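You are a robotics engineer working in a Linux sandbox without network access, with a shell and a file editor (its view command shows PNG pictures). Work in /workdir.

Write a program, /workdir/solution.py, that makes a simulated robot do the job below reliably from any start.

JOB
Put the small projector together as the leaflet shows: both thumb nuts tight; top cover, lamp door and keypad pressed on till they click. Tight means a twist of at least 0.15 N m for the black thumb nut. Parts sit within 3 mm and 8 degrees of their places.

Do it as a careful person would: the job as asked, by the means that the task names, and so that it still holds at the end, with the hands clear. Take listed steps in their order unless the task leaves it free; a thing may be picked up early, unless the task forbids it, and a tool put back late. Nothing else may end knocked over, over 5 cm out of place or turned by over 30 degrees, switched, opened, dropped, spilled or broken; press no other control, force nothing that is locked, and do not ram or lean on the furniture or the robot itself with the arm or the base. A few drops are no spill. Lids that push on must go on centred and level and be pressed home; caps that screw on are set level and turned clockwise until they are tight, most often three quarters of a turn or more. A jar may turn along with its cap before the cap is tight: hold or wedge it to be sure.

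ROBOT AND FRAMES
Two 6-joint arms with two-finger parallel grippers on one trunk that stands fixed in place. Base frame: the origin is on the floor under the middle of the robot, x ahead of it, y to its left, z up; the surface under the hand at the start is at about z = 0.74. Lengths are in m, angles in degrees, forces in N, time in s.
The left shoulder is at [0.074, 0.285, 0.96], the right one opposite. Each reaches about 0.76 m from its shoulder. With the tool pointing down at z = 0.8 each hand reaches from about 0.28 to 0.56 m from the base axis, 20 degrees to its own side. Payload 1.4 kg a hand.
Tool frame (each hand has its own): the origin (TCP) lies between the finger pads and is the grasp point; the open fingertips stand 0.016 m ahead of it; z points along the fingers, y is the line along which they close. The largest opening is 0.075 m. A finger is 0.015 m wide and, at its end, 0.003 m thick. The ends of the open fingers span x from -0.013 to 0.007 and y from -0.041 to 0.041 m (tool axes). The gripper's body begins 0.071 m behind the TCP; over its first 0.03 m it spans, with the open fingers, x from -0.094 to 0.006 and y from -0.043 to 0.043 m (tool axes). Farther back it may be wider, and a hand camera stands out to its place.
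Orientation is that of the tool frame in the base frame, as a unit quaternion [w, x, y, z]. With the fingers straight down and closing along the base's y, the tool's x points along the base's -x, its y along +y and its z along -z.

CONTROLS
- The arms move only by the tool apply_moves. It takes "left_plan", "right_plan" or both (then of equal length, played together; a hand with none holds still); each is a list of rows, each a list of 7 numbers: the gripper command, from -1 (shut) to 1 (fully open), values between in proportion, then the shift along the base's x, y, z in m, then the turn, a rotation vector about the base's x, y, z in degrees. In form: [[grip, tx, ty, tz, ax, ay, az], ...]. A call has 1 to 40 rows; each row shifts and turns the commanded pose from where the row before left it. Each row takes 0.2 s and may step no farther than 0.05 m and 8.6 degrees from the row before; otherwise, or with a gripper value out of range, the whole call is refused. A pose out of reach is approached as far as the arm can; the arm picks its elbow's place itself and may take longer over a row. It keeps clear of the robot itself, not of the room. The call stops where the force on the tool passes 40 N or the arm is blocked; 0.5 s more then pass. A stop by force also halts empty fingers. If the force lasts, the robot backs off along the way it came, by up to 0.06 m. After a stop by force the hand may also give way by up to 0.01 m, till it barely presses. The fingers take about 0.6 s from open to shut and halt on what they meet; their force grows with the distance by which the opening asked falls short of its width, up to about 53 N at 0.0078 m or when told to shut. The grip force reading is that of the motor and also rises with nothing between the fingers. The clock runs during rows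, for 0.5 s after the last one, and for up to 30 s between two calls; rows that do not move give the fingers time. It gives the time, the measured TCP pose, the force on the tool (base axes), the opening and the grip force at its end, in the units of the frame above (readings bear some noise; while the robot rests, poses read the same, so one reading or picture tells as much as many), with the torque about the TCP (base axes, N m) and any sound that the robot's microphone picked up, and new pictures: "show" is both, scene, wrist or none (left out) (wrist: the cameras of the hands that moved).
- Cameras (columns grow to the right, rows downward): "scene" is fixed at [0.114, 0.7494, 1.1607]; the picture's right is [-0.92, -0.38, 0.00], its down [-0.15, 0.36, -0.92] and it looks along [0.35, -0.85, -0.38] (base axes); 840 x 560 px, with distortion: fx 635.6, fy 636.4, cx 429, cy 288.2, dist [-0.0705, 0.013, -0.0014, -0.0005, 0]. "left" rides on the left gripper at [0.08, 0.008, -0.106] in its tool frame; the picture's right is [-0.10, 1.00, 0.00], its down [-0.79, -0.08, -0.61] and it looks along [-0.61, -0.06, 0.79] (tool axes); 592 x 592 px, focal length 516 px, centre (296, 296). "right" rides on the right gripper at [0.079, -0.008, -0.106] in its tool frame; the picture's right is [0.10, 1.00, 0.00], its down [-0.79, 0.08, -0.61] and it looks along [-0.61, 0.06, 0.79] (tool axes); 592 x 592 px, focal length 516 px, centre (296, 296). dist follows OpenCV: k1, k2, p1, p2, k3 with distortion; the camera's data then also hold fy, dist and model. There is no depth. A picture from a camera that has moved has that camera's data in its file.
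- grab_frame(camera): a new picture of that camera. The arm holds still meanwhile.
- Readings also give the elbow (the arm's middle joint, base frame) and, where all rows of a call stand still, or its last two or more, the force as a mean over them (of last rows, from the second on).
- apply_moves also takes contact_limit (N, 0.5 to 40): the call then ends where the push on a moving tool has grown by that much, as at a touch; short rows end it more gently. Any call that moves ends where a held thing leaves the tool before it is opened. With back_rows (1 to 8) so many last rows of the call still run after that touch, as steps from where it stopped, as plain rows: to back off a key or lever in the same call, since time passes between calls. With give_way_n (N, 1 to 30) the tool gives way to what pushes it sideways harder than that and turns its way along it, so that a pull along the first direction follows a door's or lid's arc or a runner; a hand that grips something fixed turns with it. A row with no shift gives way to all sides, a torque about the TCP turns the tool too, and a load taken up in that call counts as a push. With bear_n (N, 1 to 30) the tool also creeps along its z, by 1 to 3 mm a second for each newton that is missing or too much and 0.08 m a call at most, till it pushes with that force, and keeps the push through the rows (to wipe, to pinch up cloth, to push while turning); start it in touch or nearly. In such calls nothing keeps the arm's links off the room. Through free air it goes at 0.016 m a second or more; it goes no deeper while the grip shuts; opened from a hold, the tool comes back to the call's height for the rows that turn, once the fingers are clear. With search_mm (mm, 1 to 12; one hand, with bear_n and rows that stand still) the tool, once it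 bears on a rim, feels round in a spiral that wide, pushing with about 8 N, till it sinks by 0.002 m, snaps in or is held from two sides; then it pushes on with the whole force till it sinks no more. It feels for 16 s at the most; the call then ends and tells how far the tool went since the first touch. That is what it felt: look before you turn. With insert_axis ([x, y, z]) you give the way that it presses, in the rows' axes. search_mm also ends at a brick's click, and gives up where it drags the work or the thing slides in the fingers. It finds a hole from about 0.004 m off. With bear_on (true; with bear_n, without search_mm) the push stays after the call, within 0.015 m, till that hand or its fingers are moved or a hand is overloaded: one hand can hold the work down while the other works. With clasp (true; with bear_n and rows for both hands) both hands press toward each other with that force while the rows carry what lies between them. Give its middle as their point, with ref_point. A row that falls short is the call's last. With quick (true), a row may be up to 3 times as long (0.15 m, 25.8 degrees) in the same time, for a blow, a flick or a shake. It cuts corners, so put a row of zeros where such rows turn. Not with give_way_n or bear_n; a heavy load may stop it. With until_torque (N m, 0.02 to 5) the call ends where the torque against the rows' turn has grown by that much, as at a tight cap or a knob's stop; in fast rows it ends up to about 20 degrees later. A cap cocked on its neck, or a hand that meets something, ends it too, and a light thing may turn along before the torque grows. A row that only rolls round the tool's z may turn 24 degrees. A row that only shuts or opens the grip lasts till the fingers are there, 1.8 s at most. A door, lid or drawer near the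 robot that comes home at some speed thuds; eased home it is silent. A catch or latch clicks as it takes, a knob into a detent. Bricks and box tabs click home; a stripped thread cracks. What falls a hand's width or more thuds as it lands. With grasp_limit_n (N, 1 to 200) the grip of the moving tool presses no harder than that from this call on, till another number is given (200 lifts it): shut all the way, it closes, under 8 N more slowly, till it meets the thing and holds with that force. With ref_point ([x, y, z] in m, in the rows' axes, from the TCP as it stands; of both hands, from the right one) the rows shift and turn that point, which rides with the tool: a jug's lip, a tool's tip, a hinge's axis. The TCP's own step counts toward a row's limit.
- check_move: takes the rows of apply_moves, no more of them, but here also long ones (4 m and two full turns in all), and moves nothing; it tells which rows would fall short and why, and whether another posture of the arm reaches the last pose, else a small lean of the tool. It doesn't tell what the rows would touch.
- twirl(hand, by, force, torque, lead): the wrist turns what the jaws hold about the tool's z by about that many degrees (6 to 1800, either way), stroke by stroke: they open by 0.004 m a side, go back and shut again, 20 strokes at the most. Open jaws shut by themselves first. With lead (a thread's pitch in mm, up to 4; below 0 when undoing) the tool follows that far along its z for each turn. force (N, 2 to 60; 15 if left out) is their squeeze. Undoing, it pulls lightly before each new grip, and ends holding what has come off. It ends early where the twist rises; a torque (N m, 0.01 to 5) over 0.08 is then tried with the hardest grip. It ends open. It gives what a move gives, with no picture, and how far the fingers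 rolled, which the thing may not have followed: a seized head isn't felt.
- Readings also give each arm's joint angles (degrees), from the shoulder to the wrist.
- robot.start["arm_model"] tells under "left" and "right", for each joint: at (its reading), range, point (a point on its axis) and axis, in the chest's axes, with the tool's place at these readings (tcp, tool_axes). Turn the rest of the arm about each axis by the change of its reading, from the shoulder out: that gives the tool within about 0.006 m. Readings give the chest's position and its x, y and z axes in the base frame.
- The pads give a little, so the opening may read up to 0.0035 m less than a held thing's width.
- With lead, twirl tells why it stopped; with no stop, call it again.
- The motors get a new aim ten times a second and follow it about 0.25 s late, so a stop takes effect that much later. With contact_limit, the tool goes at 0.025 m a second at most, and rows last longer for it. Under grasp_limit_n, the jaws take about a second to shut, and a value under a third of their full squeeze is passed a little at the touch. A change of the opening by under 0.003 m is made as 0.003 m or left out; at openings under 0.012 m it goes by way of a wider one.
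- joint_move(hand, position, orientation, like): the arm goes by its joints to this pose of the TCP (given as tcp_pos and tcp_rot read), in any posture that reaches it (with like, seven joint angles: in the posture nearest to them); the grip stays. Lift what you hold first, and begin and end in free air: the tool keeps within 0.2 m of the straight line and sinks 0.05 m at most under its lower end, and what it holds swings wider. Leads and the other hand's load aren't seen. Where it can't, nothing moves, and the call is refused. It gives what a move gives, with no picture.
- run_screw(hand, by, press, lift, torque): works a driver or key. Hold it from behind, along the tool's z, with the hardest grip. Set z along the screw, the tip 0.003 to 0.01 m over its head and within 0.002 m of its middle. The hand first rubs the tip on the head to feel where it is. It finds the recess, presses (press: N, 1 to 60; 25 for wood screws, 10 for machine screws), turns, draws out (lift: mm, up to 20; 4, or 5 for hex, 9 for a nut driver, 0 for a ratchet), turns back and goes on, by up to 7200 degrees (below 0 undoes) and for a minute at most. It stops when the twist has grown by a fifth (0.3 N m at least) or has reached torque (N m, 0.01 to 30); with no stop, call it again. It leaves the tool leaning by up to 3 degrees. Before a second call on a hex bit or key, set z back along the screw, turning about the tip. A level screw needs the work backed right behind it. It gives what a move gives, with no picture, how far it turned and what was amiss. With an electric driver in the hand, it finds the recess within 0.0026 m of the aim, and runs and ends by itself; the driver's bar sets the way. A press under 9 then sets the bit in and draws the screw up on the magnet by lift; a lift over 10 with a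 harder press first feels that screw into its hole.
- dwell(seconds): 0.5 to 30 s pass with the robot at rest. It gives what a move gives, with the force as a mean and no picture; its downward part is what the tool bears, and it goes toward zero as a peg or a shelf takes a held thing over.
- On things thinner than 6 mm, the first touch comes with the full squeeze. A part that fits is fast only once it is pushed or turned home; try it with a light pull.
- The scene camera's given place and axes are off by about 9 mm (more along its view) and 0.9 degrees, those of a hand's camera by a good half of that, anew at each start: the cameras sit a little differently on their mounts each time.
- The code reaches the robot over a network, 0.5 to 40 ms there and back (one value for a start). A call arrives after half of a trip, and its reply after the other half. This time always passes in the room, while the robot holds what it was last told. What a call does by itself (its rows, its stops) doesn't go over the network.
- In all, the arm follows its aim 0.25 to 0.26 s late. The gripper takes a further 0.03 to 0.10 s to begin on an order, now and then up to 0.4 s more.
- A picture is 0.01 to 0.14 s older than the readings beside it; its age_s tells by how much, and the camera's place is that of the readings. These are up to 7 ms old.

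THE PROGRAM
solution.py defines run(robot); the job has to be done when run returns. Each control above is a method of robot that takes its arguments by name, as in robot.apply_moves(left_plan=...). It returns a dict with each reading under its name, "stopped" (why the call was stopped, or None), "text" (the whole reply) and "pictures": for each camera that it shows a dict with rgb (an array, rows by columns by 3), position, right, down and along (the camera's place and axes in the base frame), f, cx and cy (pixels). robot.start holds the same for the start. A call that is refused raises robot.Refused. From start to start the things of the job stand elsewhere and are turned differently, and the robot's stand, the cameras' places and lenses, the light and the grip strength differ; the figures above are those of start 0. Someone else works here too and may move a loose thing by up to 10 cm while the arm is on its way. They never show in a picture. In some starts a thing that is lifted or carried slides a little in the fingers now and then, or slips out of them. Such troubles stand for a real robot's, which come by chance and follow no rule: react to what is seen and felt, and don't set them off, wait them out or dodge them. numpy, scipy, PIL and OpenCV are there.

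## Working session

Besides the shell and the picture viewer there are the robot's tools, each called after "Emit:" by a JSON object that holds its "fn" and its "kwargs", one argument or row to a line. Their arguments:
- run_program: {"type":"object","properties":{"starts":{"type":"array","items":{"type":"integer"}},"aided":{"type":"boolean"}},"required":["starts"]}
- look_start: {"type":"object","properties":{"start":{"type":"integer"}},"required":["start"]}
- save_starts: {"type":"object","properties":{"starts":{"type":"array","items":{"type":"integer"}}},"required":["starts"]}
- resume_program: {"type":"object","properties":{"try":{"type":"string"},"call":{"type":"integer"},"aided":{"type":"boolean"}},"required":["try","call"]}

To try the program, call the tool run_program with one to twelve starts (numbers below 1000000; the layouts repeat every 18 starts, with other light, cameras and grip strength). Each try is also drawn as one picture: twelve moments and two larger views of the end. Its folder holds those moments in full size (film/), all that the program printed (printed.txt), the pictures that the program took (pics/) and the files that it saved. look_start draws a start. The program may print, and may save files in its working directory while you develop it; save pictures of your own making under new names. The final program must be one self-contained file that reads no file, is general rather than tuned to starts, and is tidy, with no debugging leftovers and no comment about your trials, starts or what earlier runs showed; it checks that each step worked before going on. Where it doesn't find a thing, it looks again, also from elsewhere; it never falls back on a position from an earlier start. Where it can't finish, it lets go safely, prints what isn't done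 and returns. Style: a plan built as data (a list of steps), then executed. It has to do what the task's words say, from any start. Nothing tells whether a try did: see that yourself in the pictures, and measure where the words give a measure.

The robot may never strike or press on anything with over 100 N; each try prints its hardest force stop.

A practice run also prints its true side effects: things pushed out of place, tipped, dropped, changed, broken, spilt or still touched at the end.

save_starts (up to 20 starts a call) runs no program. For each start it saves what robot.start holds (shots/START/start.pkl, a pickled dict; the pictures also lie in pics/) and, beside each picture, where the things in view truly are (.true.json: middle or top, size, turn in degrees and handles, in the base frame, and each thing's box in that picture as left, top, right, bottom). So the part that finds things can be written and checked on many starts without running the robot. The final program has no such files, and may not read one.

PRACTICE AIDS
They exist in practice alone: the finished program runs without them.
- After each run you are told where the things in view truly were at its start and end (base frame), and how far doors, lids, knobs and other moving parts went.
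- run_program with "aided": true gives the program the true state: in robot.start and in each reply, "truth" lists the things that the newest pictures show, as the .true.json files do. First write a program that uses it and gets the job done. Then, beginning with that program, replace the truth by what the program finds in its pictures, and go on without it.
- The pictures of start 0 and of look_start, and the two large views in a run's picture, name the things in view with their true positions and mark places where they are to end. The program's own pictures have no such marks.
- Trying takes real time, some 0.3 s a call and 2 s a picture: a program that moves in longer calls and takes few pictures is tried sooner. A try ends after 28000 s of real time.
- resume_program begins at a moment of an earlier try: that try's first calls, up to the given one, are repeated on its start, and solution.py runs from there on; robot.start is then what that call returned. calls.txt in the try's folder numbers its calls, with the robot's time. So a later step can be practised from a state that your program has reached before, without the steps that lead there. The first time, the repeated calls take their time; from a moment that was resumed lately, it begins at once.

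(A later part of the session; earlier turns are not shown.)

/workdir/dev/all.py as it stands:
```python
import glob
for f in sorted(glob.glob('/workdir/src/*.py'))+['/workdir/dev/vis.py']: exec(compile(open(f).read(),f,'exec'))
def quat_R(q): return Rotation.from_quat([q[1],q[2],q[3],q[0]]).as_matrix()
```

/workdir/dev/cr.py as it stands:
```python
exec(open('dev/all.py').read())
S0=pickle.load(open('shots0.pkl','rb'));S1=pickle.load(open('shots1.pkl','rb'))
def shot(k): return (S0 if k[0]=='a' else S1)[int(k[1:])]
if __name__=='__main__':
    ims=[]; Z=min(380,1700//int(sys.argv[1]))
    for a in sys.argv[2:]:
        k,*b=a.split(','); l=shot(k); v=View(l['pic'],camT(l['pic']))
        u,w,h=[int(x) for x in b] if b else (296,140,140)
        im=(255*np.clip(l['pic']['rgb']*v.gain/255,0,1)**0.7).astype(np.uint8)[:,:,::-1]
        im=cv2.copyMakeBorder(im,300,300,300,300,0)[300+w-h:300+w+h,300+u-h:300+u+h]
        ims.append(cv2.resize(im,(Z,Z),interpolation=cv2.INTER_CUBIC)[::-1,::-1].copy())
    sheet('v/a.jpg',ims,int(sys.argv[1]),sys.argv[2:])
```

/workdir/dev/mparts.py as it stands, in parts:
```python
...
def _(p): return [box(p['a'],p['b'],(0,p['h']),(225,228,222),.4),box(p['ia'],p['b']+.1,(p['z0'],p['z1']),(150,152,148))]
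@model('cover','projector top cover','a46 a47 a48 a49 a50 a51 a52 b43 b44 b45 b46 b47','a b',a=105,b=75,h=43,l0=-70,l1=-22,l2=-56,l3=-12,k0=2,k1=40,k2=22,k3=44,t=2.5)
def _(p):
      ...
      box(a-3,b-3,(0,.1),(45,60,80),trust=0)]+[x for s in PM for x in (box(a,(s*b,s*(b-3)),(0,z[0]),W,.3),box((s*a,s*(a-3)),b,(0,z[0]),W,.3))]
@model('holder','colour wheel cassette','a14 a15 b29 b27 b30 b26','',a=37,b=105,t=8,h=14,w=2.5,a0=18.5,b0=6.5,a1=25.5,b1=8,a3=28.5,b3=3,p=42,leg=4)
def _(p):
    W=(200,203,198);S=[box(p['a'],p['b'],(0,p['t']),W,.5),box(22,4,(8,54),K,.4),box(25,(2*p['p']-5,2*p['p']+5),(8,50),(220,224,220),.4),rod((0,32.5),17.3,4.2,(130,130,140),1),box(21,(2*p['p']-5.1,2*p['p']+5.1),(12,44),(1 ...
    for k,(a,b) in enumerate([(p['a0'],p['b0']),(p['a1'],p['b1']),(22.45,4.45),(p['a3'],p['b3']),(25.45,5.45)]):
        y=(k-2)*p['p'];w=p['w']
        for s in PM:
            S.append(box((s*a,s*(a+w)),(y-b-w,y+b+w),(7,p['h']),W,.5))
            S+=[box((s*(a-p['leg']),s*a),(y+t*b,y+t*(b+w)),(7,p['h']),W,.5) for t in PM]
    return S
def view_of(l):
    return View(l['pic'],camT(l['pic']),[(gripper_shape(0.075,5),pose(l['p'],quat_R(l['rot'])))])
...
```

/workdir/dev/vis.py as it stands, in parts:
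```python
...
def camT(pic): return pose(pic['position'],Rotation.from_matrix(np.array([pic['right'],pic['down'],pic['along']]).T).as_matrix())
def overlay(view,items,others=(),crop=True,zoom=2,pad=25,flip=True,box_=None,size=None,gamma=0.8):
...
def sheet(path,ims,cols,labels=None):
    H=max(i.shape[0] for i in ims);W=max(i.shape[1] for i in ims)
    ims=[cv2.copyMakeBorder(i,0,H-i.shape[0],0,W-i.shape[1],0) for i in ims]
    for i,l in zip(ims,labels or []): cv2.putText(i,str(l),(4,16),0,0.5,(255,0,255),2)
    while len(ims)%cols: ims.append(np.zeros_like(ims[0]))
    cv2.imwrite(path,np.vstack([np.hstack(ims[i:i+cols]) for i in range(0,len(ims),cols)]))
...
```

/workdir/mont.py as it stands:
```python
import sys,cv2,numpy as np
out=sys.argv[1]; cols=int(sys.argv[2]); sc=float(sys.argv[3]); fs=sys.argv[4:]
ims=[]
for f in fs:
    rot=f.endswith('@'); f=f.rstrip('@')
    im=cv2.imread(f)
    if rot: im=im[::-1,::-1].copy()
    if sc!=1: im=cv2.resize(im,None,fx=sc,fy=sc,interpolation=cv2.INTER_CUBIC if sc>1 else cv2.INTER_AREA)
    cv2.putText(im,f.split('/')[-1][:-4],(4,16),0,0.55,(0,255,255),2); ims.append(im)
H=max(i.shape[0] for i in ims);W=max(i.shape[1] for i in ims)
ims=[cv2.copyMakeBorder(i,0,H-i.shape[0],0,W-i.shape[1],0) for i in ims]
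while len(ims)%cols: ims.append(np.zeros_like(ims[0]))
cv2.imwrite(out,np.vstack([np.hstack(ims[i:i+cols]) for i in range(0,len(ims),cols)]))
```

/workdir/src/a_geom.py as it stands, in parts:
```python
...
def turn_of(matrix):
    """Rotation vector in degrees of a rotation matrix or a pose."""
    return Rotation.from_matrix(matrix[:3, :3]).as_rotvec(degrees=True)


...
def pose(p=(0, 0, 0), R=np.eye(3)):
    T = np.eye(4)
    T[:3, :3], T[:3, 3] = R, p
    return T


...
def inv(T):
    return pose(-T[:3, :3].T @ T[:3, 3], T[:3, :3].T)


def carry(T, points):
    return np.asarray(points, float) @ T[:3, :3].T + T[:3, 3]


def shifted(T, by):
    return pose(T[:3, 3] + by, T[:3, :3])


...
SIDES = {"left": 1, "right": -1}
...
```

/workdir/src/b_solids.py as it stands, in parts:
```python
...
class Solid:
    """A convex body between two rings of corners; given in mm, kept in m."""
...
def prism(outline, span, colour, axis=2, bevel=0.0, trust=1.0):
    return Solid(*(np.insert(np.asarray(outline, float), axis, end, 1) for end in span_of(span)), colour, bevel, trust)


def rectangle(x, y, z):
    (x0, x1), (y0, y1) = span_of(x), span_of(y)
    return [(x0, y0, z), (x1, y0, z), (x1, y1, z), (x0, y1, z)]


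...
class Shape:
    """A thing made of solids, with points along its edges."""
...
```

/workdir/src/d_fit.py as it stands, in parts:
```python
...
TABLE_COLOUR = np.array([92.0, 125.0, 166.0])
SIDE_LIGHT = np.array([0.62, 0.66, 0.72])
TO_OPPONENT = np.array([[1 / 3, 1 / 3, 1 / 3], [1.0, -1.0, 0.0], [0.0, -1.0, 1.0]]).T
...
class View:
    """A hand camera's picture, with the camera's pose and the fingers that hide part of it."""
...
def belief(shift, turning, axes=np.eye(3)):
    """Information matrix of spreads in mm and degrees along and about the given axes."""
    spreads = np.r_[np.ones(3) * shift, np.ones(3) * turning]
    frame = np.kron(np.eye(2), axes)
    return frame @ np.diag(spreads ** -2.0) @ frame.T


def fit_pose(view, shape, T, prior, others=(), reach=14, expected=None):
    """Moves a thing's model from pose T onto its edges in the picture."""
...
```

View /workdir/v/a.jpg

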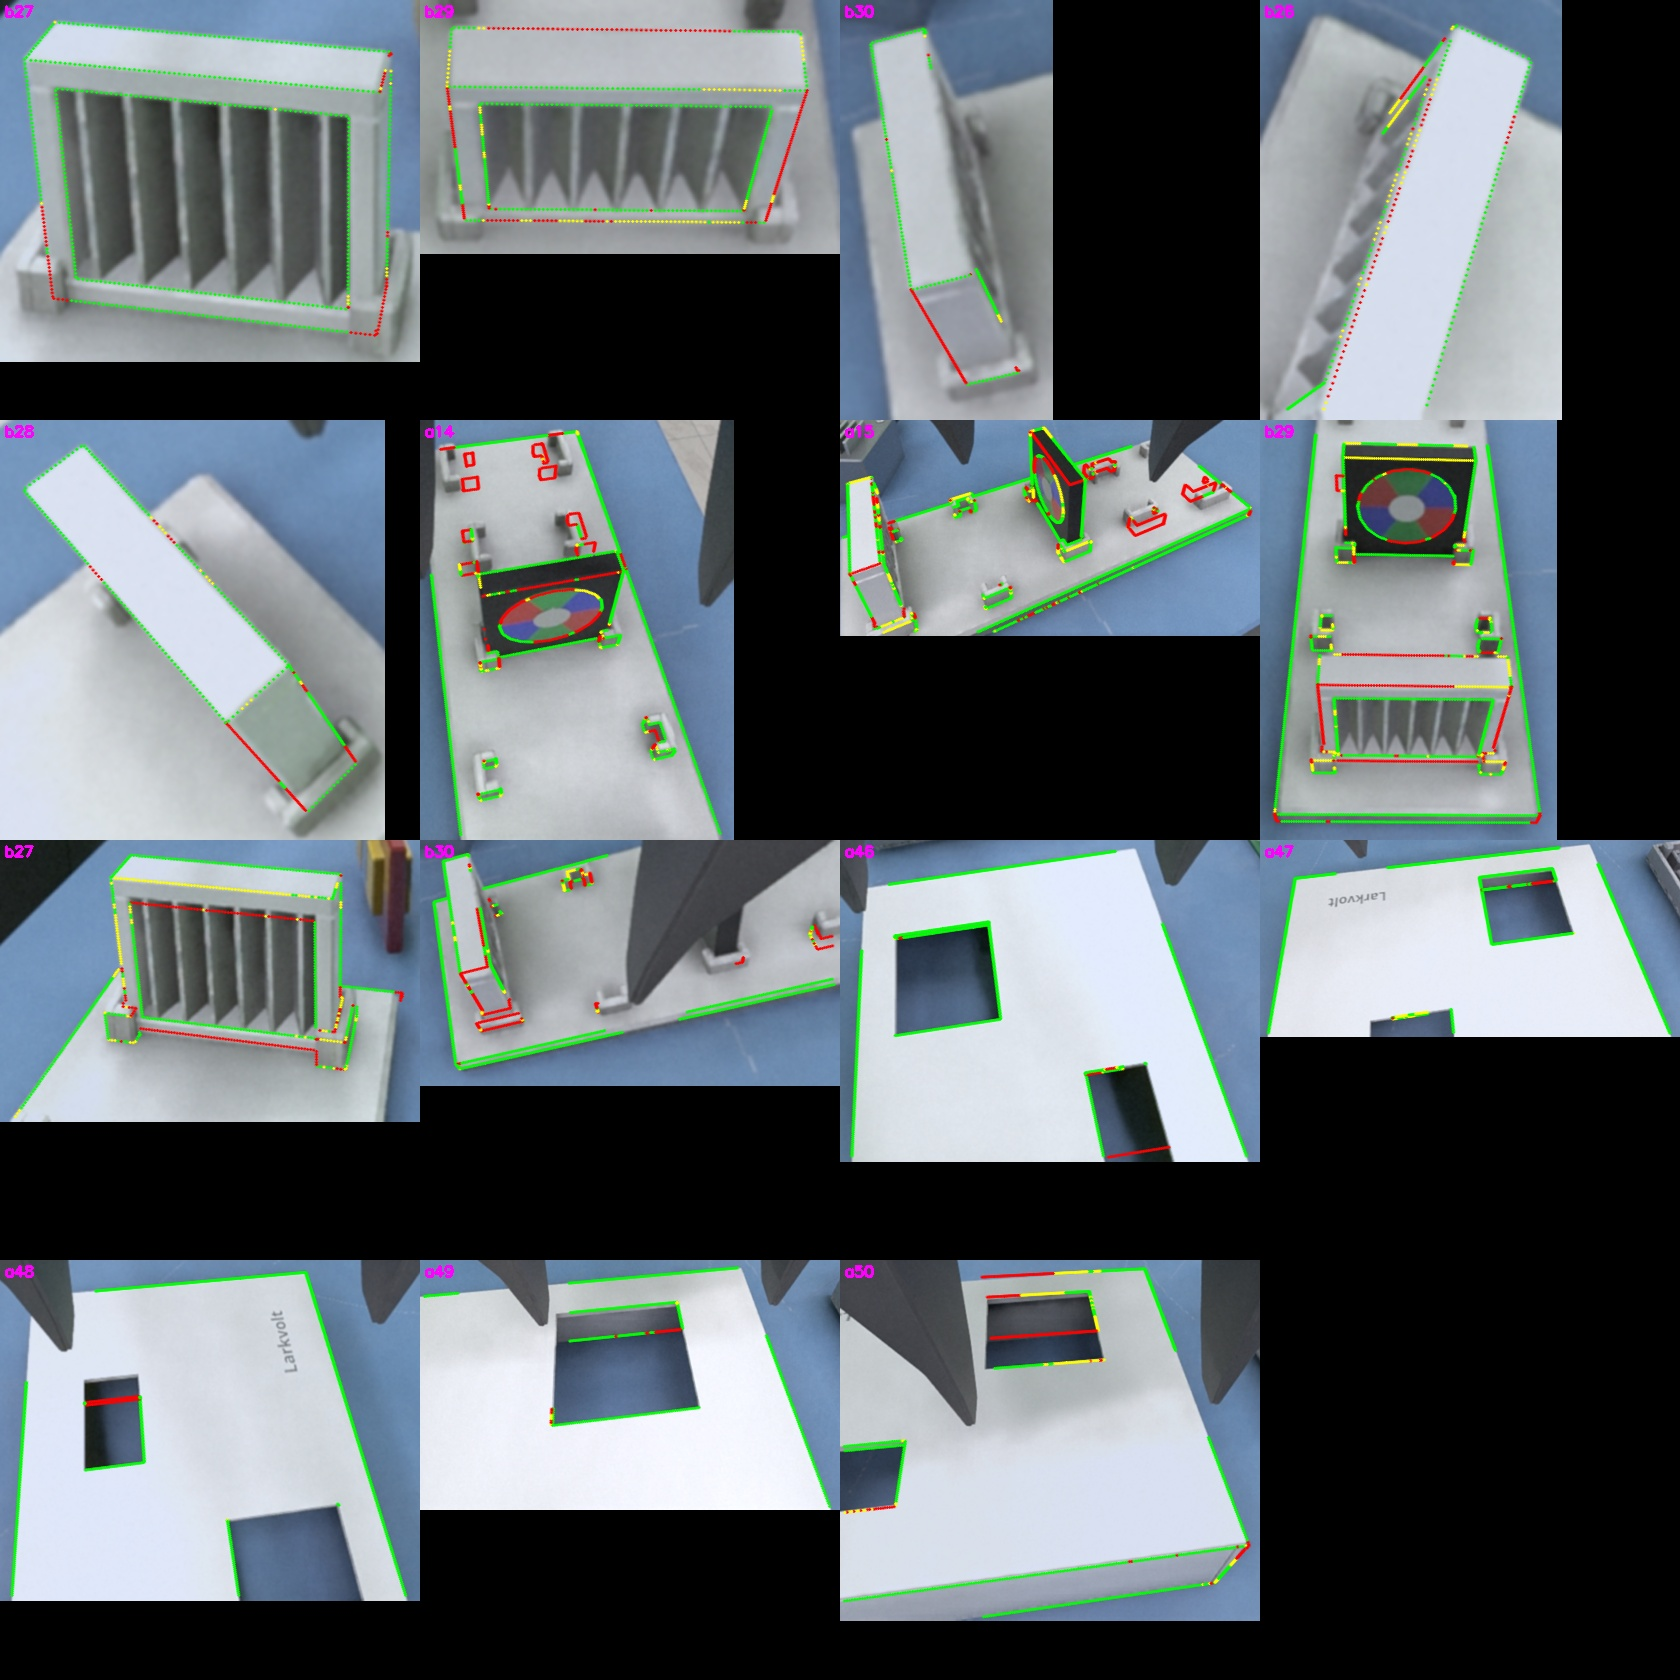

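```bash
cd /workdir; sed -i "s/k0=2,k1=40,k2=22,k3=44/k0=8,k1=51,k2=22,k3=48/; s/l0=-70,l1=-22,l2=-56,l3=-12/l0=-72,l1=-20,l2=-58,l3=-10/; s/a0=18.5,b0=6.5,a1=25.5,b1=8/a0=25.5,b0=8,a1=18.5,b1=6.5/; s/'a14 a15 b29 b27 b30 b26','',a=37,b=105,t=8,h=14/'a14 a15 b29 b27 b30 b26','t p',a=38.5,b=105,t=8,h=16/; s/^def view_of/M['holder'][2]['z0']=2\ndef view_of/; s/box(p\['a'\],p\['b'\],(0,p\['t'\]),W,.5),box(22/box(p['a'],p['b'],(p['z0'],p['t']),W,.5),box(22/; s/'a46 a47 a48 a49 a50 a51 a52/'a50 a48 a51 a46 a47 a49 a52/" dev/mparts.py; Z=340 python dev/mparts.py holder cover | cut -c1-250
```

```text
holder: a=38.37  b=105.96  h=16.99  w=2.98  a0=25.42  b0=6.71(0.2)  a1=18.47  b1=5.81(0.1)  a3=28.64  b3=3.03  leg=3.71  z0=2.87(0.1)
   share [0.77, 0.75, 0.77, 0.47, 0.7, 0.85] yaw -1
   0s:85,92,103 0t:162,167,170 1s:34,37,38 1t:34,36,37 2s:134,141,148 2t:193,200,212 3s:77,76,84 3t:68,76,85 4s:90,95,95 4t:108,114,118 5s:97,101,99 5t:147,152,152 6s:104,106,105 7s:111,113,115 8s:125,126,128 8t:175,179,182 9s:101,103,102 9t:148,151,
cover: h=41.83(0.1)  l0=-71.92  l1=-20.09  l2=-58.38  l3=-10.40  k0=8.38  k1=52.15  k2=22.03  k3=47.78  t=2.96
   share [0.78, 1.0, 0.99, 0.97, 0.95, 0.93, 0.95, 0.94, 0.96, 1.0, 0.93, 0.95] yaw 78
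   0s:128,131,139 0t:192,200,205 1s:110,117,121 1t:211,216,225 2s:135,141,149 2t:208,213,221 3s:133,135,144 3t:215,220,230 4s:100,105,109 4t:212,219,233 5s:117,121,126 5t:209,214,224 6s:152,156,169 6t:210,218,232 7t:43,56,75 8s:135,142,160 9s:48,54,5
```

View /workdir/v/a.jpg

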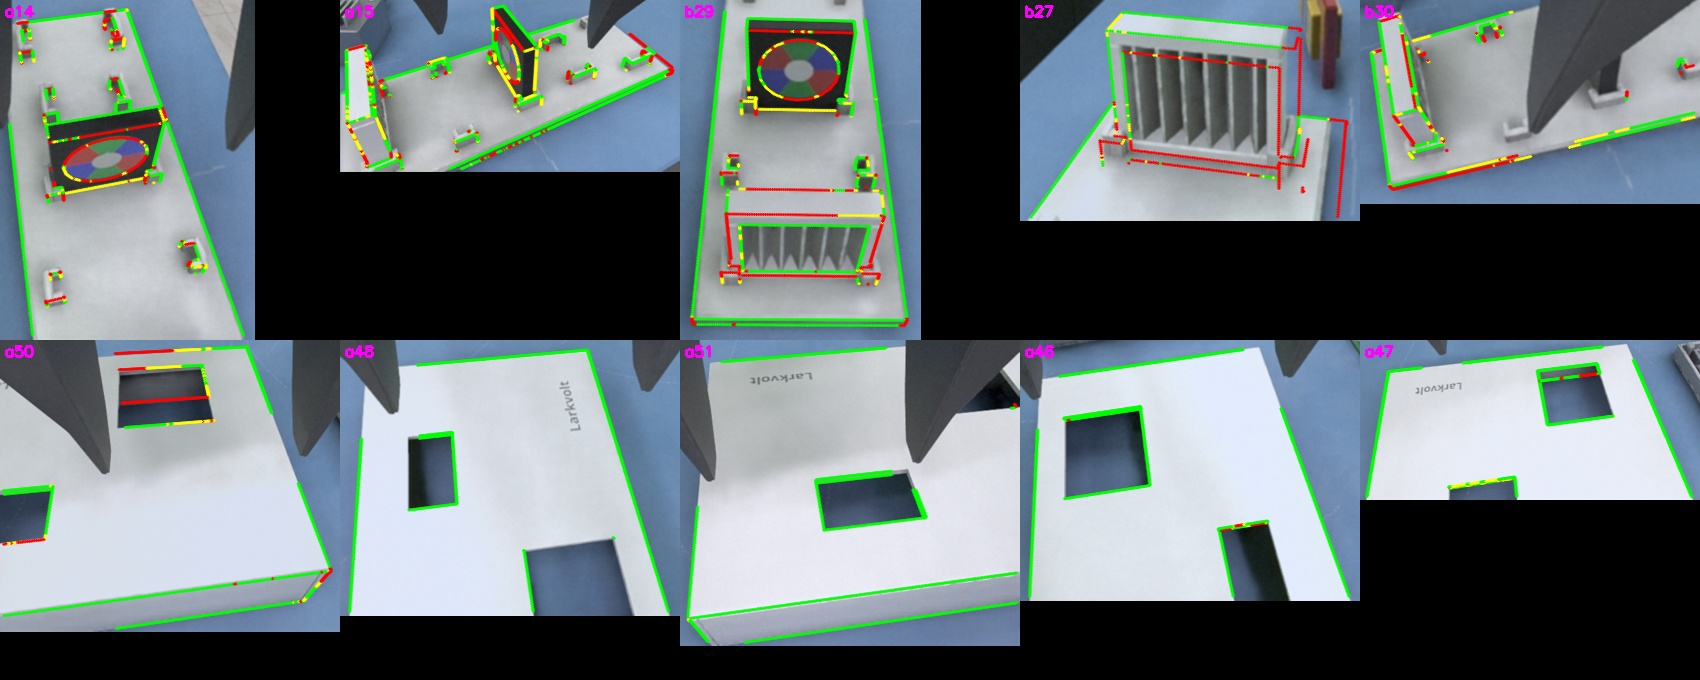

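```bash
cd /workdir; ls runs/003_start0/pics | grep right.png | tr '\n' ' '; python mont.py v/a.jpg 5 0.55 $(ls runs/003_start0/pics/*right.png | sed 's/$/@/' | head -10)
```

```text
000_right.png 002_right.png 008_right.png 010_right.png 012_right.png 014_right.png 017_right.png 019_right.png 021_right.png 023_right.png 026_right.png 
```

View /workdir/v/a.jpg

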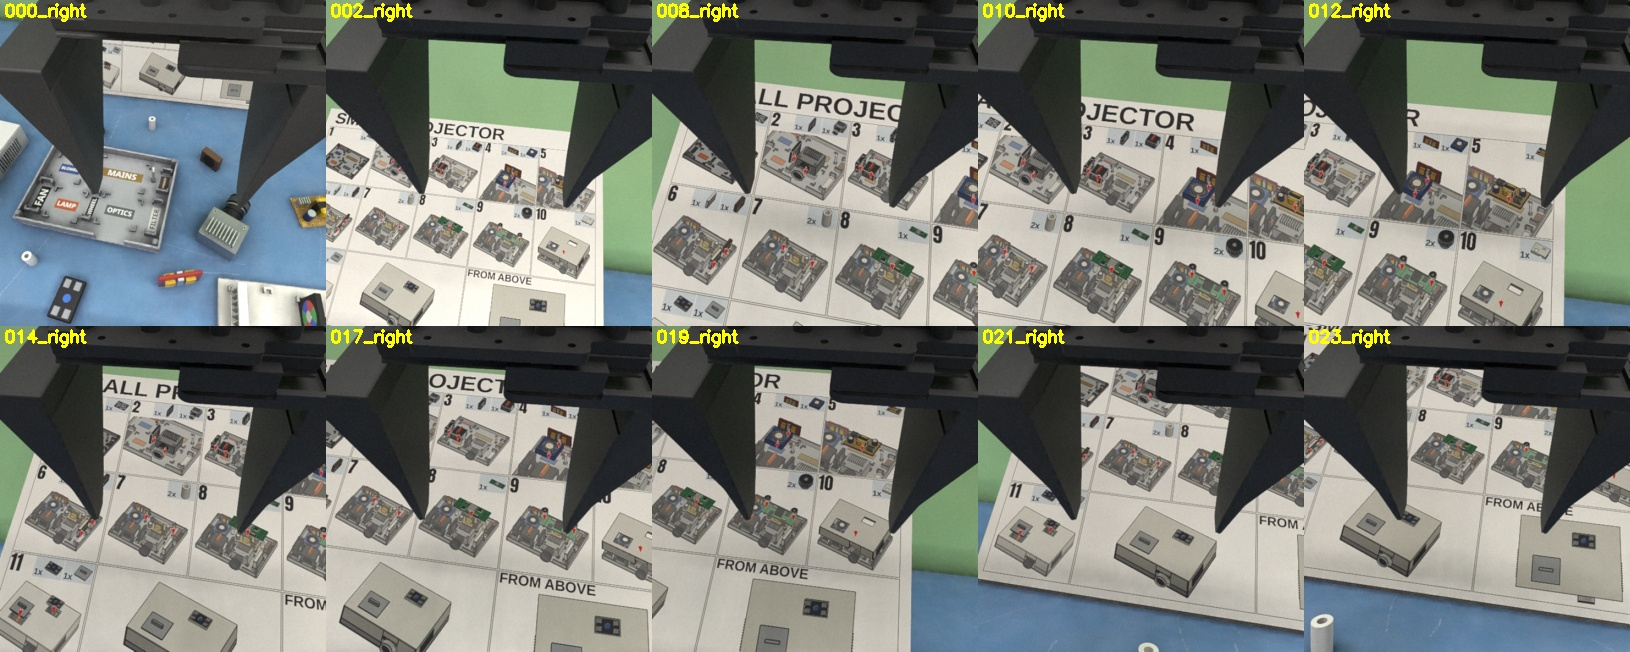

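```bash
cd /workdir; python -c "
import cv2,numpy as np
def c(n,x,y,w):
    im=cv2.imread(f'runs/003_start0/pics/{n}_right.png')[::-1,::-1]
    return cv2.resize(im[y-w*3//4:y+w*3//4,x-w:x+w],(640,480),interpolation=cv2.INTER_CUBIC)
cv2.imwrite('v/a.jpg',np.vstack([np.hstack([c('010',285,320,80),c('017',270,195,70)]),np.hstack([c('010',425,345,80),c('008',95,445,80)])]))"
```

```text
(no output)
```

View /workdir/v/a.jpg

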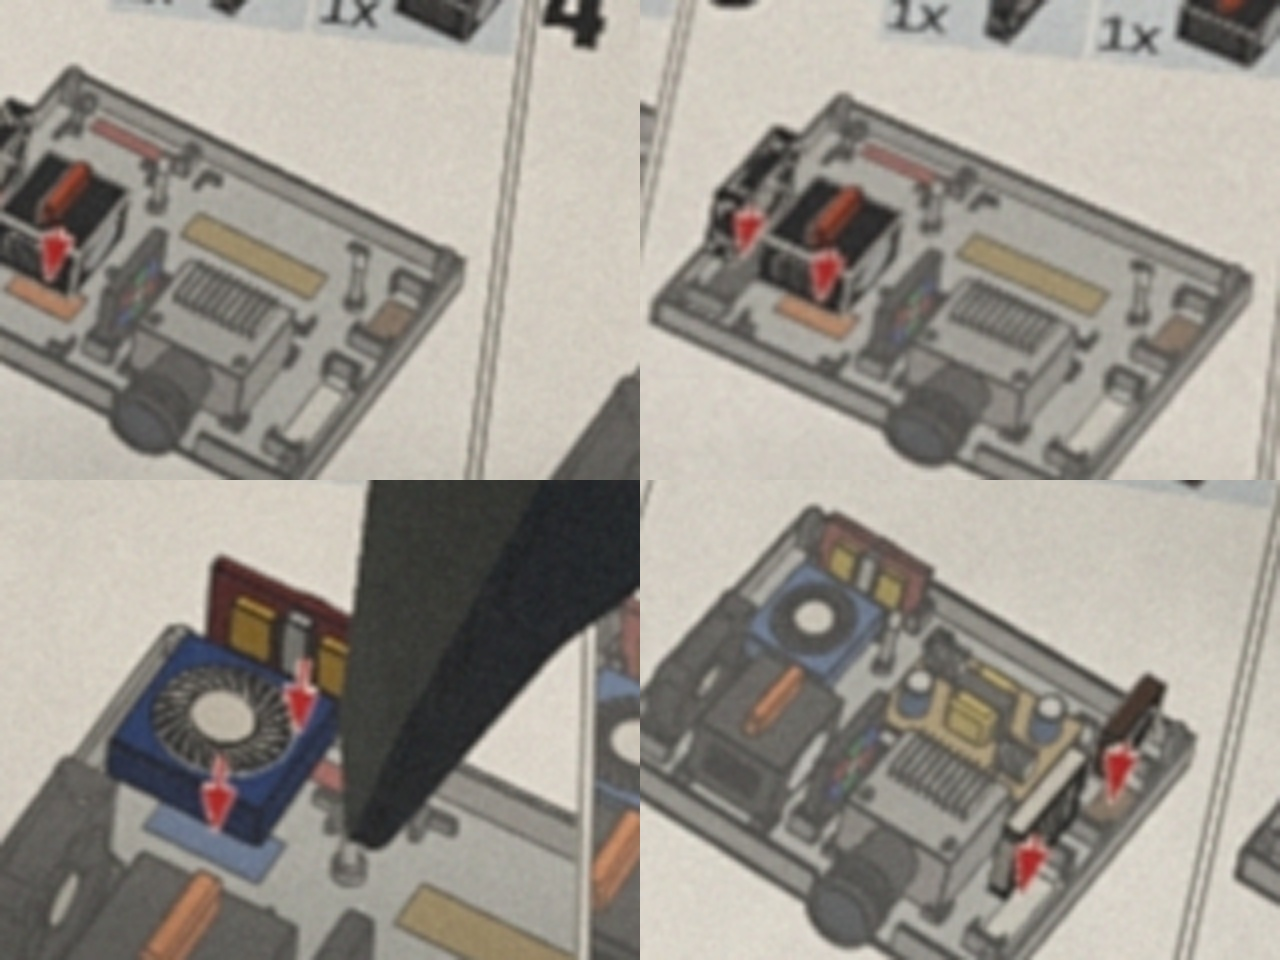

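```bash
cd /workdir
sed -i 's/SIDE_LIGHT = np.array(\[0.62, 0.66, 0.72\])/SIDE_LIGHT = np.array([0.58, 0.6, 0.64])/' src/d_fit.py
cat > src/c_parts.py <<'E'


# ---------------------------------------------- the parts and the gripper (mm)

BOTH = (1, -1)
BLACK, CASE_GREY, WHITE, FINGER_GREY = (36, 38, 41), (172, 175, 182), (208, 214, 222), (62, 63, 68)
FLOOR, RIM, STUD_TOP, BOARD_LEVEL, COVER_HEIGHT = 3.0, 18.8, 43.0, 32.0, 42.0
STUDS = [(-31, 36), (72, 36)]

# bay: middle, half size of the label, its colour, half size of the part, height of the brackets
BAYS = {
    "wheel": ((-8, -28), (5.5, 16), (55, 58, 60), (4, 22), 12),
    "optics": ((35, -28), (22, 8), (112, 114, 118), (28, 23), 5),
    "fan": ((-88, -30), (8, 19), (50, 52, 54), (7.5, 25), 12),
    "lamp": ((-46, -34), (17, 8), (215, 115, 70), (23, 23), 5),
    "ballast": ((-60, 63), (22, 4), (135, 55, 55), (28, 2.5), 12),
    "blower": ((-66, 28), (17, 8), (70, 92, 158), (23, 23), 5),
    "mains": ((20, 36), (34, 8), (165, 137, 75), (40, 25), 5),
    "filter": ((88, -28), (6.5, 19), (215, 218, 214), (5, 25), 12),
    "speaker": ((90, 36), (7.5, 12), (95, 77, 62), (6, 18), 12),
}


def brackets(middle, half, span, colour, trust):
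    """Four corner brackets round a part; those of a slim part join into two clips."""
    (x, y), a, b = middle, half[0] + 0.45, half[1] + 0.45
    leg_x, leg_y = (a, 4) if a < 10 else (4, b) if b < 10 else (7, 7)
    solids = []
    for s in BOTH:
        for t in BOTH:
            solids += [box((x + s * a, x + s * (a + 2.9)), (y + t * (b - leg_y), y + t * (b + 2.9)), span, colour, 0.6, trust),
                       box((x + s * (a - leg_x), x + s * (a + 2.9)), (y + t * b, y + t * (b + 2.9)), span, colour, 0.6, trust)]
    return solids


def case_solids():
    wall = (FLOOR, RIM)
    solids = [box(105, 75, (0, FLOOR), CASE_GREY, 0.5), box(105, (72, 75), wall, CASE_GREY, 0.5)]
    solids += [box(x, (-75, -72), wall, CASE_GREY, 0.5) for x in ((-105, 14), (56, 105))]
    solids += [box((s * 102, s * 105), 75, wall, CASE_GREY, 0.5) for s in BOTH]
    solids += [box((s * 95, s * 102), (t * 65, t * 72), (FLOOR, 24.5), CASE_GREY, 0.8) for s in BOTH for t in BOTH]
    for (x, y), (a, b), colour, half, height in BAYS.values():
        solids.append(box((x - a, x + a), (y - b, y + b), (FLOOR, FLOOR + 0.1), colour))
        solids += brackets((x, y), half, (FLOOR, FLOOR + height), CASE_GREY, 0.7)
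    for stud in STUDS:
        solids += [rod(stud, 4.2, (FLOOR, 8), CASE_GREY, trust=0.5),
                   rod(stud, 2.4, (FLOOR, STUD_TOP), (200, 202, 205), trust=0.3, n=10)]
    return solids


def cover_solids():
    top = (COVER_HEIGHT - 3, COVER_HEIGHT)
    strips = [(105, (-75, -58.3)), ((-105, -72), (-58.3, -10.3)), ((-20, 105), (-58.3, -10.3)), (105, (-10.3, 22)),
              ((-105, 8.3), (22, 47.8)), ((52.2, 105), (22, 47.8)), (105, (47.8, 75))]
    walls = [(105, (72, 75)), ((-105, 14), (-75, -72)), ((56, 105), (-75, -72)), ((-105, -102), 75), ((102, 105), 75)]
    return ([box(x, y, top, WHITE) for x, y in strips] + [box(x, y, (0, top[0]), WHITE, 0.3) for x, y in walls]
            + [box((14, 56), (-75, -72), (24, top[0]), WHITE, 0.3)])


def holder_solids():
    solids = [box(38, 105, (0, 5.3), (168, 172, 175), 0.5)]
    for slot, half in enumerate([(25, 7.5), (18, 6), (22, 4), (28, 2.5), (25, 5)]):
        solids += brackets((0, 42 * (slot - 2)), half, (5, 15), (168, 172, 175), 0.3)
    return solids


def wheel_solids():
    solids = [box(22, 4, (0, 46), BLACK, 0.4)]
    for k, colour in enumerate([(175, 80, 85), (85, 140, 100), (85, 85, 170)] * 2):
        arc = np.radians(60 * k - 30 + np.arange(0, 61, 20))
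        sector = np.vstack([[0, 0], np.c_[np.cos(arc), np.sin(arc)] * 17.3]) + (0, 24.5)
        solids.append(prism(sector, 4.2, (125, 110, 125), 1, trust=0))
    return solids[:1] + [rod((0, 24.5), 17.3, 4.2, (135, 125, 140), 1, trust=0.5), rod((0, 24.5), 6, 4.4, (195, 198, 195), 1, trust=0.5)]


def optics_solids():
    solids = [box(28, 23, (0, 34), (116, 122, 130), 0.6), box(20, (-2.7, 21.3), (34, 43), (110, 116, 121), trust=0.2)]
    solids += [rod((0, 19), radius, span, colour, 1, bevel) for radius, span, colour, bevel in (
        (13, (-23, -35), BLACK, 0), (15, (-35, -44.5), (50, 54, 58), 0), (16.4, (-44.5, -60.4), (54, 58, 63), 1))]
    return solids + [rod((s * 22, -16), 2.8, (34, 35), (165, 170, 175), trust=0.2, n=10) for s in BOTH]


def mains_solids():
    solids = [box(40, 25, (0, 2), (135, 115, 72), 0.2), box(13.7, 5.3, (2, 22.5), (48, 50, 48), 0.3),
              box(10.8, 13, (2, 21.3), (165, 148, 62), 1.8, 0.5)]
    for s in BOTH:
        solids += [rod((s * 27, s * 11), 6.7, (2, 20), (58, 66, 100), bevel=0.5),
                   rod((s * 27, s * 11), 5.7, (19, 20.1), (155, 166, 175), trust=0.5),
                   box((s * 19, s * 35), (-s * 7, -s * 17), (2, 16.8), (120, 124, 126), trust=0.3)]
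    return solids


def video_solids():
    solids = [box(60, 22, (0, 1.6), (60, 112, 78), 0.1), box(12, 11.7, (1.6, 16), (24, 27, 27))]
    for s in BOTH:
        solids += [box((s * 18.5, s * 31.5), (s * 3.5, s * 16.5), (1.6, 4), (40, 43, 43)),
                   box((s * 18, s * 36), (-s * 12, -s * 18), (1.6, 7), (185, 190, 172), 0.4, 0.3),
                   rod((s * 51.5, 0), 2.8, (1, 1.65), (50, 72, 90), trust=0.3)]
    return solids


def keypad_solids():
    solids = [box(24, 15, (5.3, 12), (42, 45, 50), 0.8), box(21.5, 12.4, (0, 5.3), (16, 20, 26)),
              rod((0, 0), 5, (11, 12.7), (55, 95, 175))]
    return solids + [box((s * 11, s * 21), (t * 3, t * 11), (11, 12.7), (130, 136, 146), 0.2) for s in BOTH for t in BOTH]


class Kind:
    """A kind of thing: its title, its model, and how many turns about z leave it looking the same."""

    def __init__(self, title, solids, symmetry):
        self.title, self.shape, self.symmetry = title, Shape(solids, 0.8 if len(solids) < 12 else 1.2), symmetry
        self.size = self.shape.high - self.shape.low
        self.middle = (self.shape.high + self.shape.low) / 2


ROUND = 24
KINDS = {
    "case": Kind("bottom case", case_solids(), 1),
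    "cover": Kind("top cover", cover_solids(), 1),
    "holder": Kind("module holder", holder_solids(), 1),
    "wheel": Kind("colour wheel", wheel_solids(), 2),
    "optics": Kind("optical unit", optics_solids(), 1),
    "fan": Kind("exhaust fan", [box(25, 7.5, (0, 50), (30, 33, 37), 0.4),
                                rod((0, 25), 8, (0, -7.6), (165, 175, 180), 1, trust=0.1)], 1),
    "lamp": Kind("lamp", [box(23, 23, (0, 35), BLACK, 0.4), box(4, 17, (35, 48), (145, 76, 46), 1),
                          rod((0, 18.6), 14.4, 23.3, (103, 150, 200), 0), box(15, 23.3, (9, 29), (108, 116, 120), trust=0)], 2),
    "ballast": Kind("ballast card", [box(28, 2.5, (0, 36), (128, 60, 60), 0.4), box(4.2, 6, (9, 32), (145, 150, 162), 0.5, 0.5)]
                    + [box((s * 6.5, s * 20), 6.1, (8.4, 28), (150, 125, 58), 0.6) for s in BOTH], 2),
    "blower": Kind("blower", [box(23, 23, (0, 15.8), (57, 79, 128), 0.5), rod((0, 0), 19, (15, 16), (64, 69, 75)),
                              rod((0, 0), 9.1, (15, 17), (180, 188, 195))], 4),
    "mains": Kind("mains board", mains_solids(), 2),
    "filter": Kind("filter", [box(25, 5, (0, 42), WHITE, 0.4), box(20.7, 5.1, (4, 37.8), (140, 143, 135))], 2),
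    "speaker": Kind("loudspeaker", [box(18, 6, (0, 30), (84, 73, 70), 0.5), rod((0, 15.5), 12.1, 6.2, BLACK, 1)], 2),
    "spacer": Kind("spacer", [rod((0, 0), 6, (0, 24), (210, 218, 222)), rod((0, 0), 2.85, (23, 24.05), (113, 115, 115))], ROUND),
    "video": Kind("video board", video_solids(), 2),
    "nut": Kind("thumb nut", [rod((0, 0), 11.4, (8.4, 18), (36, 39, 43)), rod((0, 0), 7.4, (0, 8.4), (12, 15, 19)),
                              rod((0, 0), 2.6, (17, 18.05), (7, 7, 8))], ROUND),
    "keypad": Kind("keypad", keypad_solids(), 2),
    "door": Kind("lamp door", [box(28, 26.2, (6, 8), (158, 163, 174), 0.3), box(15, 3.4, (8, 18), (158, 163, 174), 0.8),
                               box(25.5, 23.5, (0, 6), (70, 76, 86), trust=0.3)], 2),
}

# z, x from, x to, and the y of a finger's inner and outer side beyond half the opening
FINGER_SECTIONS = [(16, -5, 7, 0, 2.5), (0, -18.7, 7.4, 0.5, 5.3), (-12.5, -29.4, 7.7, 0.9, 7.4),
                   (-30, -44, 8.1, 2, 14.1), (-45.6, -64, 8.5, 3, 20.1), (-64.4, -97, 9, 4.2, 26)]


def gripper_shape(opening, margin=0.0):
    """The fingers and their rail in the tool's frame; with a margin they only serve to hide things."""
    half = opening * 500
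    solids = [box((-100, 17), 70, (-75, -58), FINGER_GREY, trust=0)]
    for s in BOTH:
        rings = [rectangle((x0 - margin, x1 + margin), (s * (half + y0 - margin), s * (half + y1 + margin)), z + margin)
                 for z, x0, x1, y0, y1 in FINGER_SECTIONS]
        solids += [Solid(rings[k], rings[k + 1], FINGER_GREY, trust=float(k < 3 and not margin)) for k in range(5)]
    return Shape(solids, 0.6)
E
python - <<'E'
s=open('/workdir/src/c_parts.py').read()
a=s.index('def wheel_solids'); b=s.index('def optics_solids')
s=s[:a]+s[b:]
s=s.replace('Kind("colour wheel", wheel_solids(), 2),','''Kind("colour wheel", [box(22, 4, (0, 46), BLACK, 0.4), rod((0, 24.5), 17.3, 4.2, (135, 125, 140), 1, trust=0.5),
                                   rod((0, 24.5), 6, 4.4, (195, 198, 195), 1, trust=0.5)], 2),''')
open('/workdir/src/c_parts.py','w').write(s)
E
cat > dev/t_mount.py <<'E'
exec(open('dev/all.py').read())
G=gripper_shape(0.075); R=[];ims=[]
for f in sorted(glob.glob('shots/*/start.pkl')):
    st=pickle.load(open(f,'rb'))
    for h in SIDES:
        pic=st['pictures'][h]; v=View(pic,camT(pic)); T=pose(st[h+'_tcp_pos'],quat_R(st[h+'_tcp_rot']))
        fs=[]
        for dz in (-8,0,8):
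            ft=fit_pose(v,G,shifted(T,v.camera[:3,2]*dz/1000),belief(6,.5),reach=45,expected=T); fs.append(fit_pose(v,G,ft.T,belief(6,.5),reach=10,expected=T))
        ft=max(fs,key=lambda f:f.share); d=inv(T)@ft.T
        R.append(np.r_[ft.share,carry(d,[0,0,.016])*1000-[0,0,16],turn_of(d)])
        if len(ims)<12: ims.append(overlay(v,[(G,ft.T)],zoom=.7,box_=(0,160,592,400),flip=False))
R=np.array(R); print(R[::3]); g=R[:,0]>0.6; print(g.sum(),len(g),R[g].mean(0),R[g].std(0)); print((inv(T)@v.camera).round(4))
sheet('v/a.jpg',ims,4)
E
python dev/t_mount.py
```

```text
[[ 0.94 -0.02  0.25 -5.96  0.21  0.11  0.06]
 [ 0.93 -2.83  1.08 -1.97  0.14  0.13 -0.15]
 [ 0.9   3.3   2.47 -1.35 -0.46 -0.07  0.13]
 [ 0.95  5.12  0.08 -6.68 -0.25  0.42 -0.  ]
 [ 0.95 -4.74 -2.33 -1.48 -0.04  0.15  0.23]
 [ 0.85 -0.77 -8.88 -5.79 -0.13  0.28  0.03]
 [ 0.87 -9.84  0.19 -1.32  0.13 -0.04  0.41]
 [ 0.96  1.16 -5.26  7.02 -0.05  0.07  0.18]
 [ 0.95  1.31 -1.5   0.79  0.32  0.33 -0.08]
 [ 0.89 -3.27 -1.78 -9.36 -0.24  0.16  0.1 ]
 [ 0.82  0.49  0.03 -8.49 -0.17  0.1   0.15]
 [ 0.91  2.56 -4.39 -5.15 -0.    0.04  0.05]
 [ 0.87 -2.07 -2.67  1.84 -0.41 -0.35  0.23]
 [ 0.87 -0.64 -0.88 -0.22 -0.21 -0.06 -0.07]
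 [ 0.89 -5.93  2.57  1.25  0.48 -0.17 -0.05]
 [ 0.85 -0.26  5.02  1.35 -0.38 -0.03 -0.14]
 [ 0.94 -7.89  3.64  6.09  0.03 -0.19 -0.31]
 [ 0.93  2.38  0.28 -0.48 -0.46  0.45  0.29]]
52 52 [ 0.91 -0.82 -0.02 -1.19 -0.02  0.06  0.03] [0.05 4.37 3.28 5.3  0.27 0.25 0.2 ]
[[ 0.1  -0.79 -0.61  0.08]
 [ 1.    0.08  0.06 -0.01]
 [-0.   -0.61  0.79 -0.11]
 [ 0.    0.    0.    1.  ]]
```

```bash
cd /workdir; cat dev/e3.py | head -40; head -c 5000 runs/005_start0/printed.txt; echo; head -c 2500 runs/006_start0/printed.txt
```

```text
def run(robot):
    A={h:Arm1(robot,h) for h in SIDES}
    T=robot.start['truth']; log=[]; fr=[]
    A['left'].travel(pose([0.3,0.42,0.96],tool(10)))
    a=A['right']
    for P in (pose([0.45,-0.2,0.87],tool(10,0)),pose([0.6,-0.15,0.87],tool(10,30))):
        a.travel(P,hold=1); q0=joints_of(a.side,a.cmd)
        for k in list(range(1,8))+list(range(6,-8,-1))+list(range(-6,1)):
            q=q0+k*0.15*np.array([1,1,-1,1,1,1]); o=a.run([tool_of(a.side,q)])
            fr.append((q,a.q,a.T,o['right_elbow'],o['right_contact_force']))
    pickle.dump(fr,open('fr.pkl','wb'))
    def shot(h,name,P):
        a=A[h]
        if not reach(a.side,P) or carry(P,[0.08,0,-0.106])[0]<0.21: return False
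        o=a.travel(P,hold=1)
        g=robot.grab_frame(camera=h); pic=g['pictures'][h]
        log.append(dict(name=name,hand=h,pic=pic,p=o[h+'_tcp_pos'],rot=o[h+'_tcp_rot'],q=o[h+'_joint angles'],truth=g['truth'],cmd=a.cmd))
        return True
    for h,names in (('right',['lamp cartridge','exhaust fan','lamp blower','mains board','small loudspeaker','ballast card','pleated filter','optical unit']),('left',['video board','lamp door','keypad','projector top cover','black thumb nut'])):
        if h=='left': A['right'].travel(pose([0.33,-0.45,0.96],tool(0)))
        for name in names:
            T={t['name']:t for t in T+(log[-1]['truth'] if log else [])}; T=list(T.values())
            known={t['name']:t['centre'] for t in T}; known.setdefault('lamp door',[0.276,0.296,0.749]); known.setdefault('keypad',[0.265,-0.064,0.746]); known['black thumb nut']=[0.29,0.217,0.749]
            c=np.array(known[name])
            rad=np.degrees(np.arctan2(c[1]-0.3*SIDES[h],c[0]-0.06))
            for dy,tilts in ((-105,(0,10,-10)),(-70,(35,25)),(0,(30,15,0)),(70,(35,25)),(105,(0,10,-10))):
                if name in('optical unit','keypad','black thumb nut') and abs(dy)!=70: continue
                for tilt in tilts:
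                    R=tool(rad+dy,tilt); z=0.82 if 'cover' not in name else 0.89
                    ahead=R@[-0.012,0,0.05]
                    p=c-ahead*(z-c[2])/-ahead[2]
                    if 'cover' in name: p=np.array([*c[:2],z])-rz(rad+dy)@[0.0+tilt*0.003,0,0]
                    if shot(h,name,pose(p,R)): break
    pickle.dump(log,open('shots1.pkl','wb'))
   ! None {'right hand out of reach, approached as far as the arm can': "row 17 (row 17: the arm would meet the robot's body; short by 0.004 m and 6.0 degrees)"}
resync 0.07543379692334275 93.61653706114296
   ! None {'right hand out of reach, approached as far as the arm can': "row 1 (row 1: the arm would meet the robot's body; short by 0.003 m and 7.0 degrees)"}
resync 0.07509130910215125 126.4133149204994
   ! None {'left hand out of reach, approached as far as the arm can': "row 15 (row 15: the arm would meet the robot's body; short by 0.004 m and 5.0 degrees)"}
resync 0.08638300189761967 83.54080252965217
   ! None {'left hand out of reach, approached as far as the arm can': "row 1 (row 1: the arm would meet the robot's body; short by 0.004 m and 7.0 degrees)"}
resync 0.0812617045916849 114.63423449267475

dq for 10mm up [ 0.    -0.434 -1.566  2.001  0.     0.   ]
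0 one mean [0.885 1.16  3.429] sd [0.333 0.495 0.69 ] q [ 0.172 -0.291 -0.371  0.253  0.137  0.167] [0.086 0.112 0.186 0.168 0.074 0.078]
0 three mean [0.954 1.38  2.726] sd [0.247 0.321 0.386] q [ 0.186 -0.05  -0.575  0.397  0.204  0.292] [0.077 0.126 0.196 0.155 0.117 0.067]
    descended mean [0.967 1.155 2.838] sd [0.345 0.169 0.455] change sd [0.333 0.412 0.567]
0 slow mean [0.8   1.232 2.394] sd [0.43  0.246 0.662] q [ 0.224 -0.124 -0.371  0.219  0.263  0.357] [0.056 0.159 0.178 0.17  0.077 0.085]
0 dither mean [ 0.59   0.151 -0.047] sd [0.533 0.33  0.959] q [-0.022  0.217 -0.385  0.252 -0.037 -0.028] [0.043 0.16  0.183 0.14  0.035 0.093]
0 dither2 mean [-0.14   0.291 -1.314] sd [0.238 0.434 0.833] q [-0.005  0.185 -0.    -0.049 -0.138  0.055] [0.06  0.094 0.131 0.141 0.09  0.139]
0 dither3 mean [-0.349 -0.3   -0.124] sd [0.407 0.676 0.62 ] q [-0.05   0.097 -0.075  0.151 -0.08   0.087] [0.087 0.062 0.118 0.141 0.105 0.141]
    descended mean [ 0.538 -0.     3.026] sd [0.465 0.404 0.298] change sd [0.483 0.646 0.543]
1 [-0.2  1.7  1.2] [0.0, 0.9, -0.7]
2 [-0.6  1.4  0.1] [1.6, 0.9, 0.4]
3 [-0.5  1.4 -0.1] [-0.4, 0.4, 0.9]
4 [ 0.3  1.5 -1.2] [6.1, 1.9, 1.5]
5 [ 0.4  0.4 -1.7] [4.8, 1.8, 0.5]
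6 [ 0.3  0.3 -2.8] [5.5, 1.2, 1.3]
7 [ 0.5  0.5 -3.3] [1.4, 1.4, 0.9]
8 [ 0.1  0.2 -5. ] [-3.1, -2.0, -0.3]
9 [ 0.5  0.8 -5.6] [-0.6, 1.2, 1.1]
10 [ 0.3  0.  -6.8] [-5.7, -1.1, -0.1]
11 [ 0.4  0.6 -7.6] [-0.4, -1.2, 0.5]
12 [ 1.2  0.3 -8.2] [4.5, 2.8, 0.3]
13 [ 0.3  0.6 -9.3] [0.9, 0.5, 0.2]
14 [  0.6   0.7 -10.2] [0.5, 0.2, 0.0]
15 [  0.3   0.6 -11.6] [0.2, 0.7, 0.3]
dq for 10mm up [ 0.    -0.234 -1.851  2.085  0.     0.   ]
1 one mean [-0.118  2.674  5.573] sd [0.827 0.461 1.354] q [ 0.269 -0.585 -0.036  0.121  0.11   0.24 ] [0.061 0.099 0.275 0.213 0.204 0.137]
1 three mean [-0.283  1.709  3.209] sd [0.629 0.52  1.091] q [ 0.205 -0.526  0.335 -0.211  0.158  0.283] [0.093 0.144 0.256 0.179 0.083 0.107]
    descended mean [-0.12   1.484  4.146] sd [0.335 0.522 0.665] change sd [0.68  0.238 1.228]
1 slow mean [-0.496  1.626  2.097] sd [0.499 0.468 1.751] q [ 0.202 -0.398  0.309 -0.163  0.172  0.278] [0.057 0.186 0.258 0.182 0.119 0.107]
1 dither mean [-0.772  0.08  -2.095] sd [0.642 0.26  0.895] q [-0.009  0.078  0.274 -0.164 -0.126  0.071] [0.039 0.089 0.164 0.165 0.113 0.088]
1 dither2 mean [-0.663  0.064 -2.728] sd [0.291 0.626 1.281] q [-0.     0.031  0.521 -0.471 -0.039  0.105] [0.064 0.116 0.24  0.254
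```

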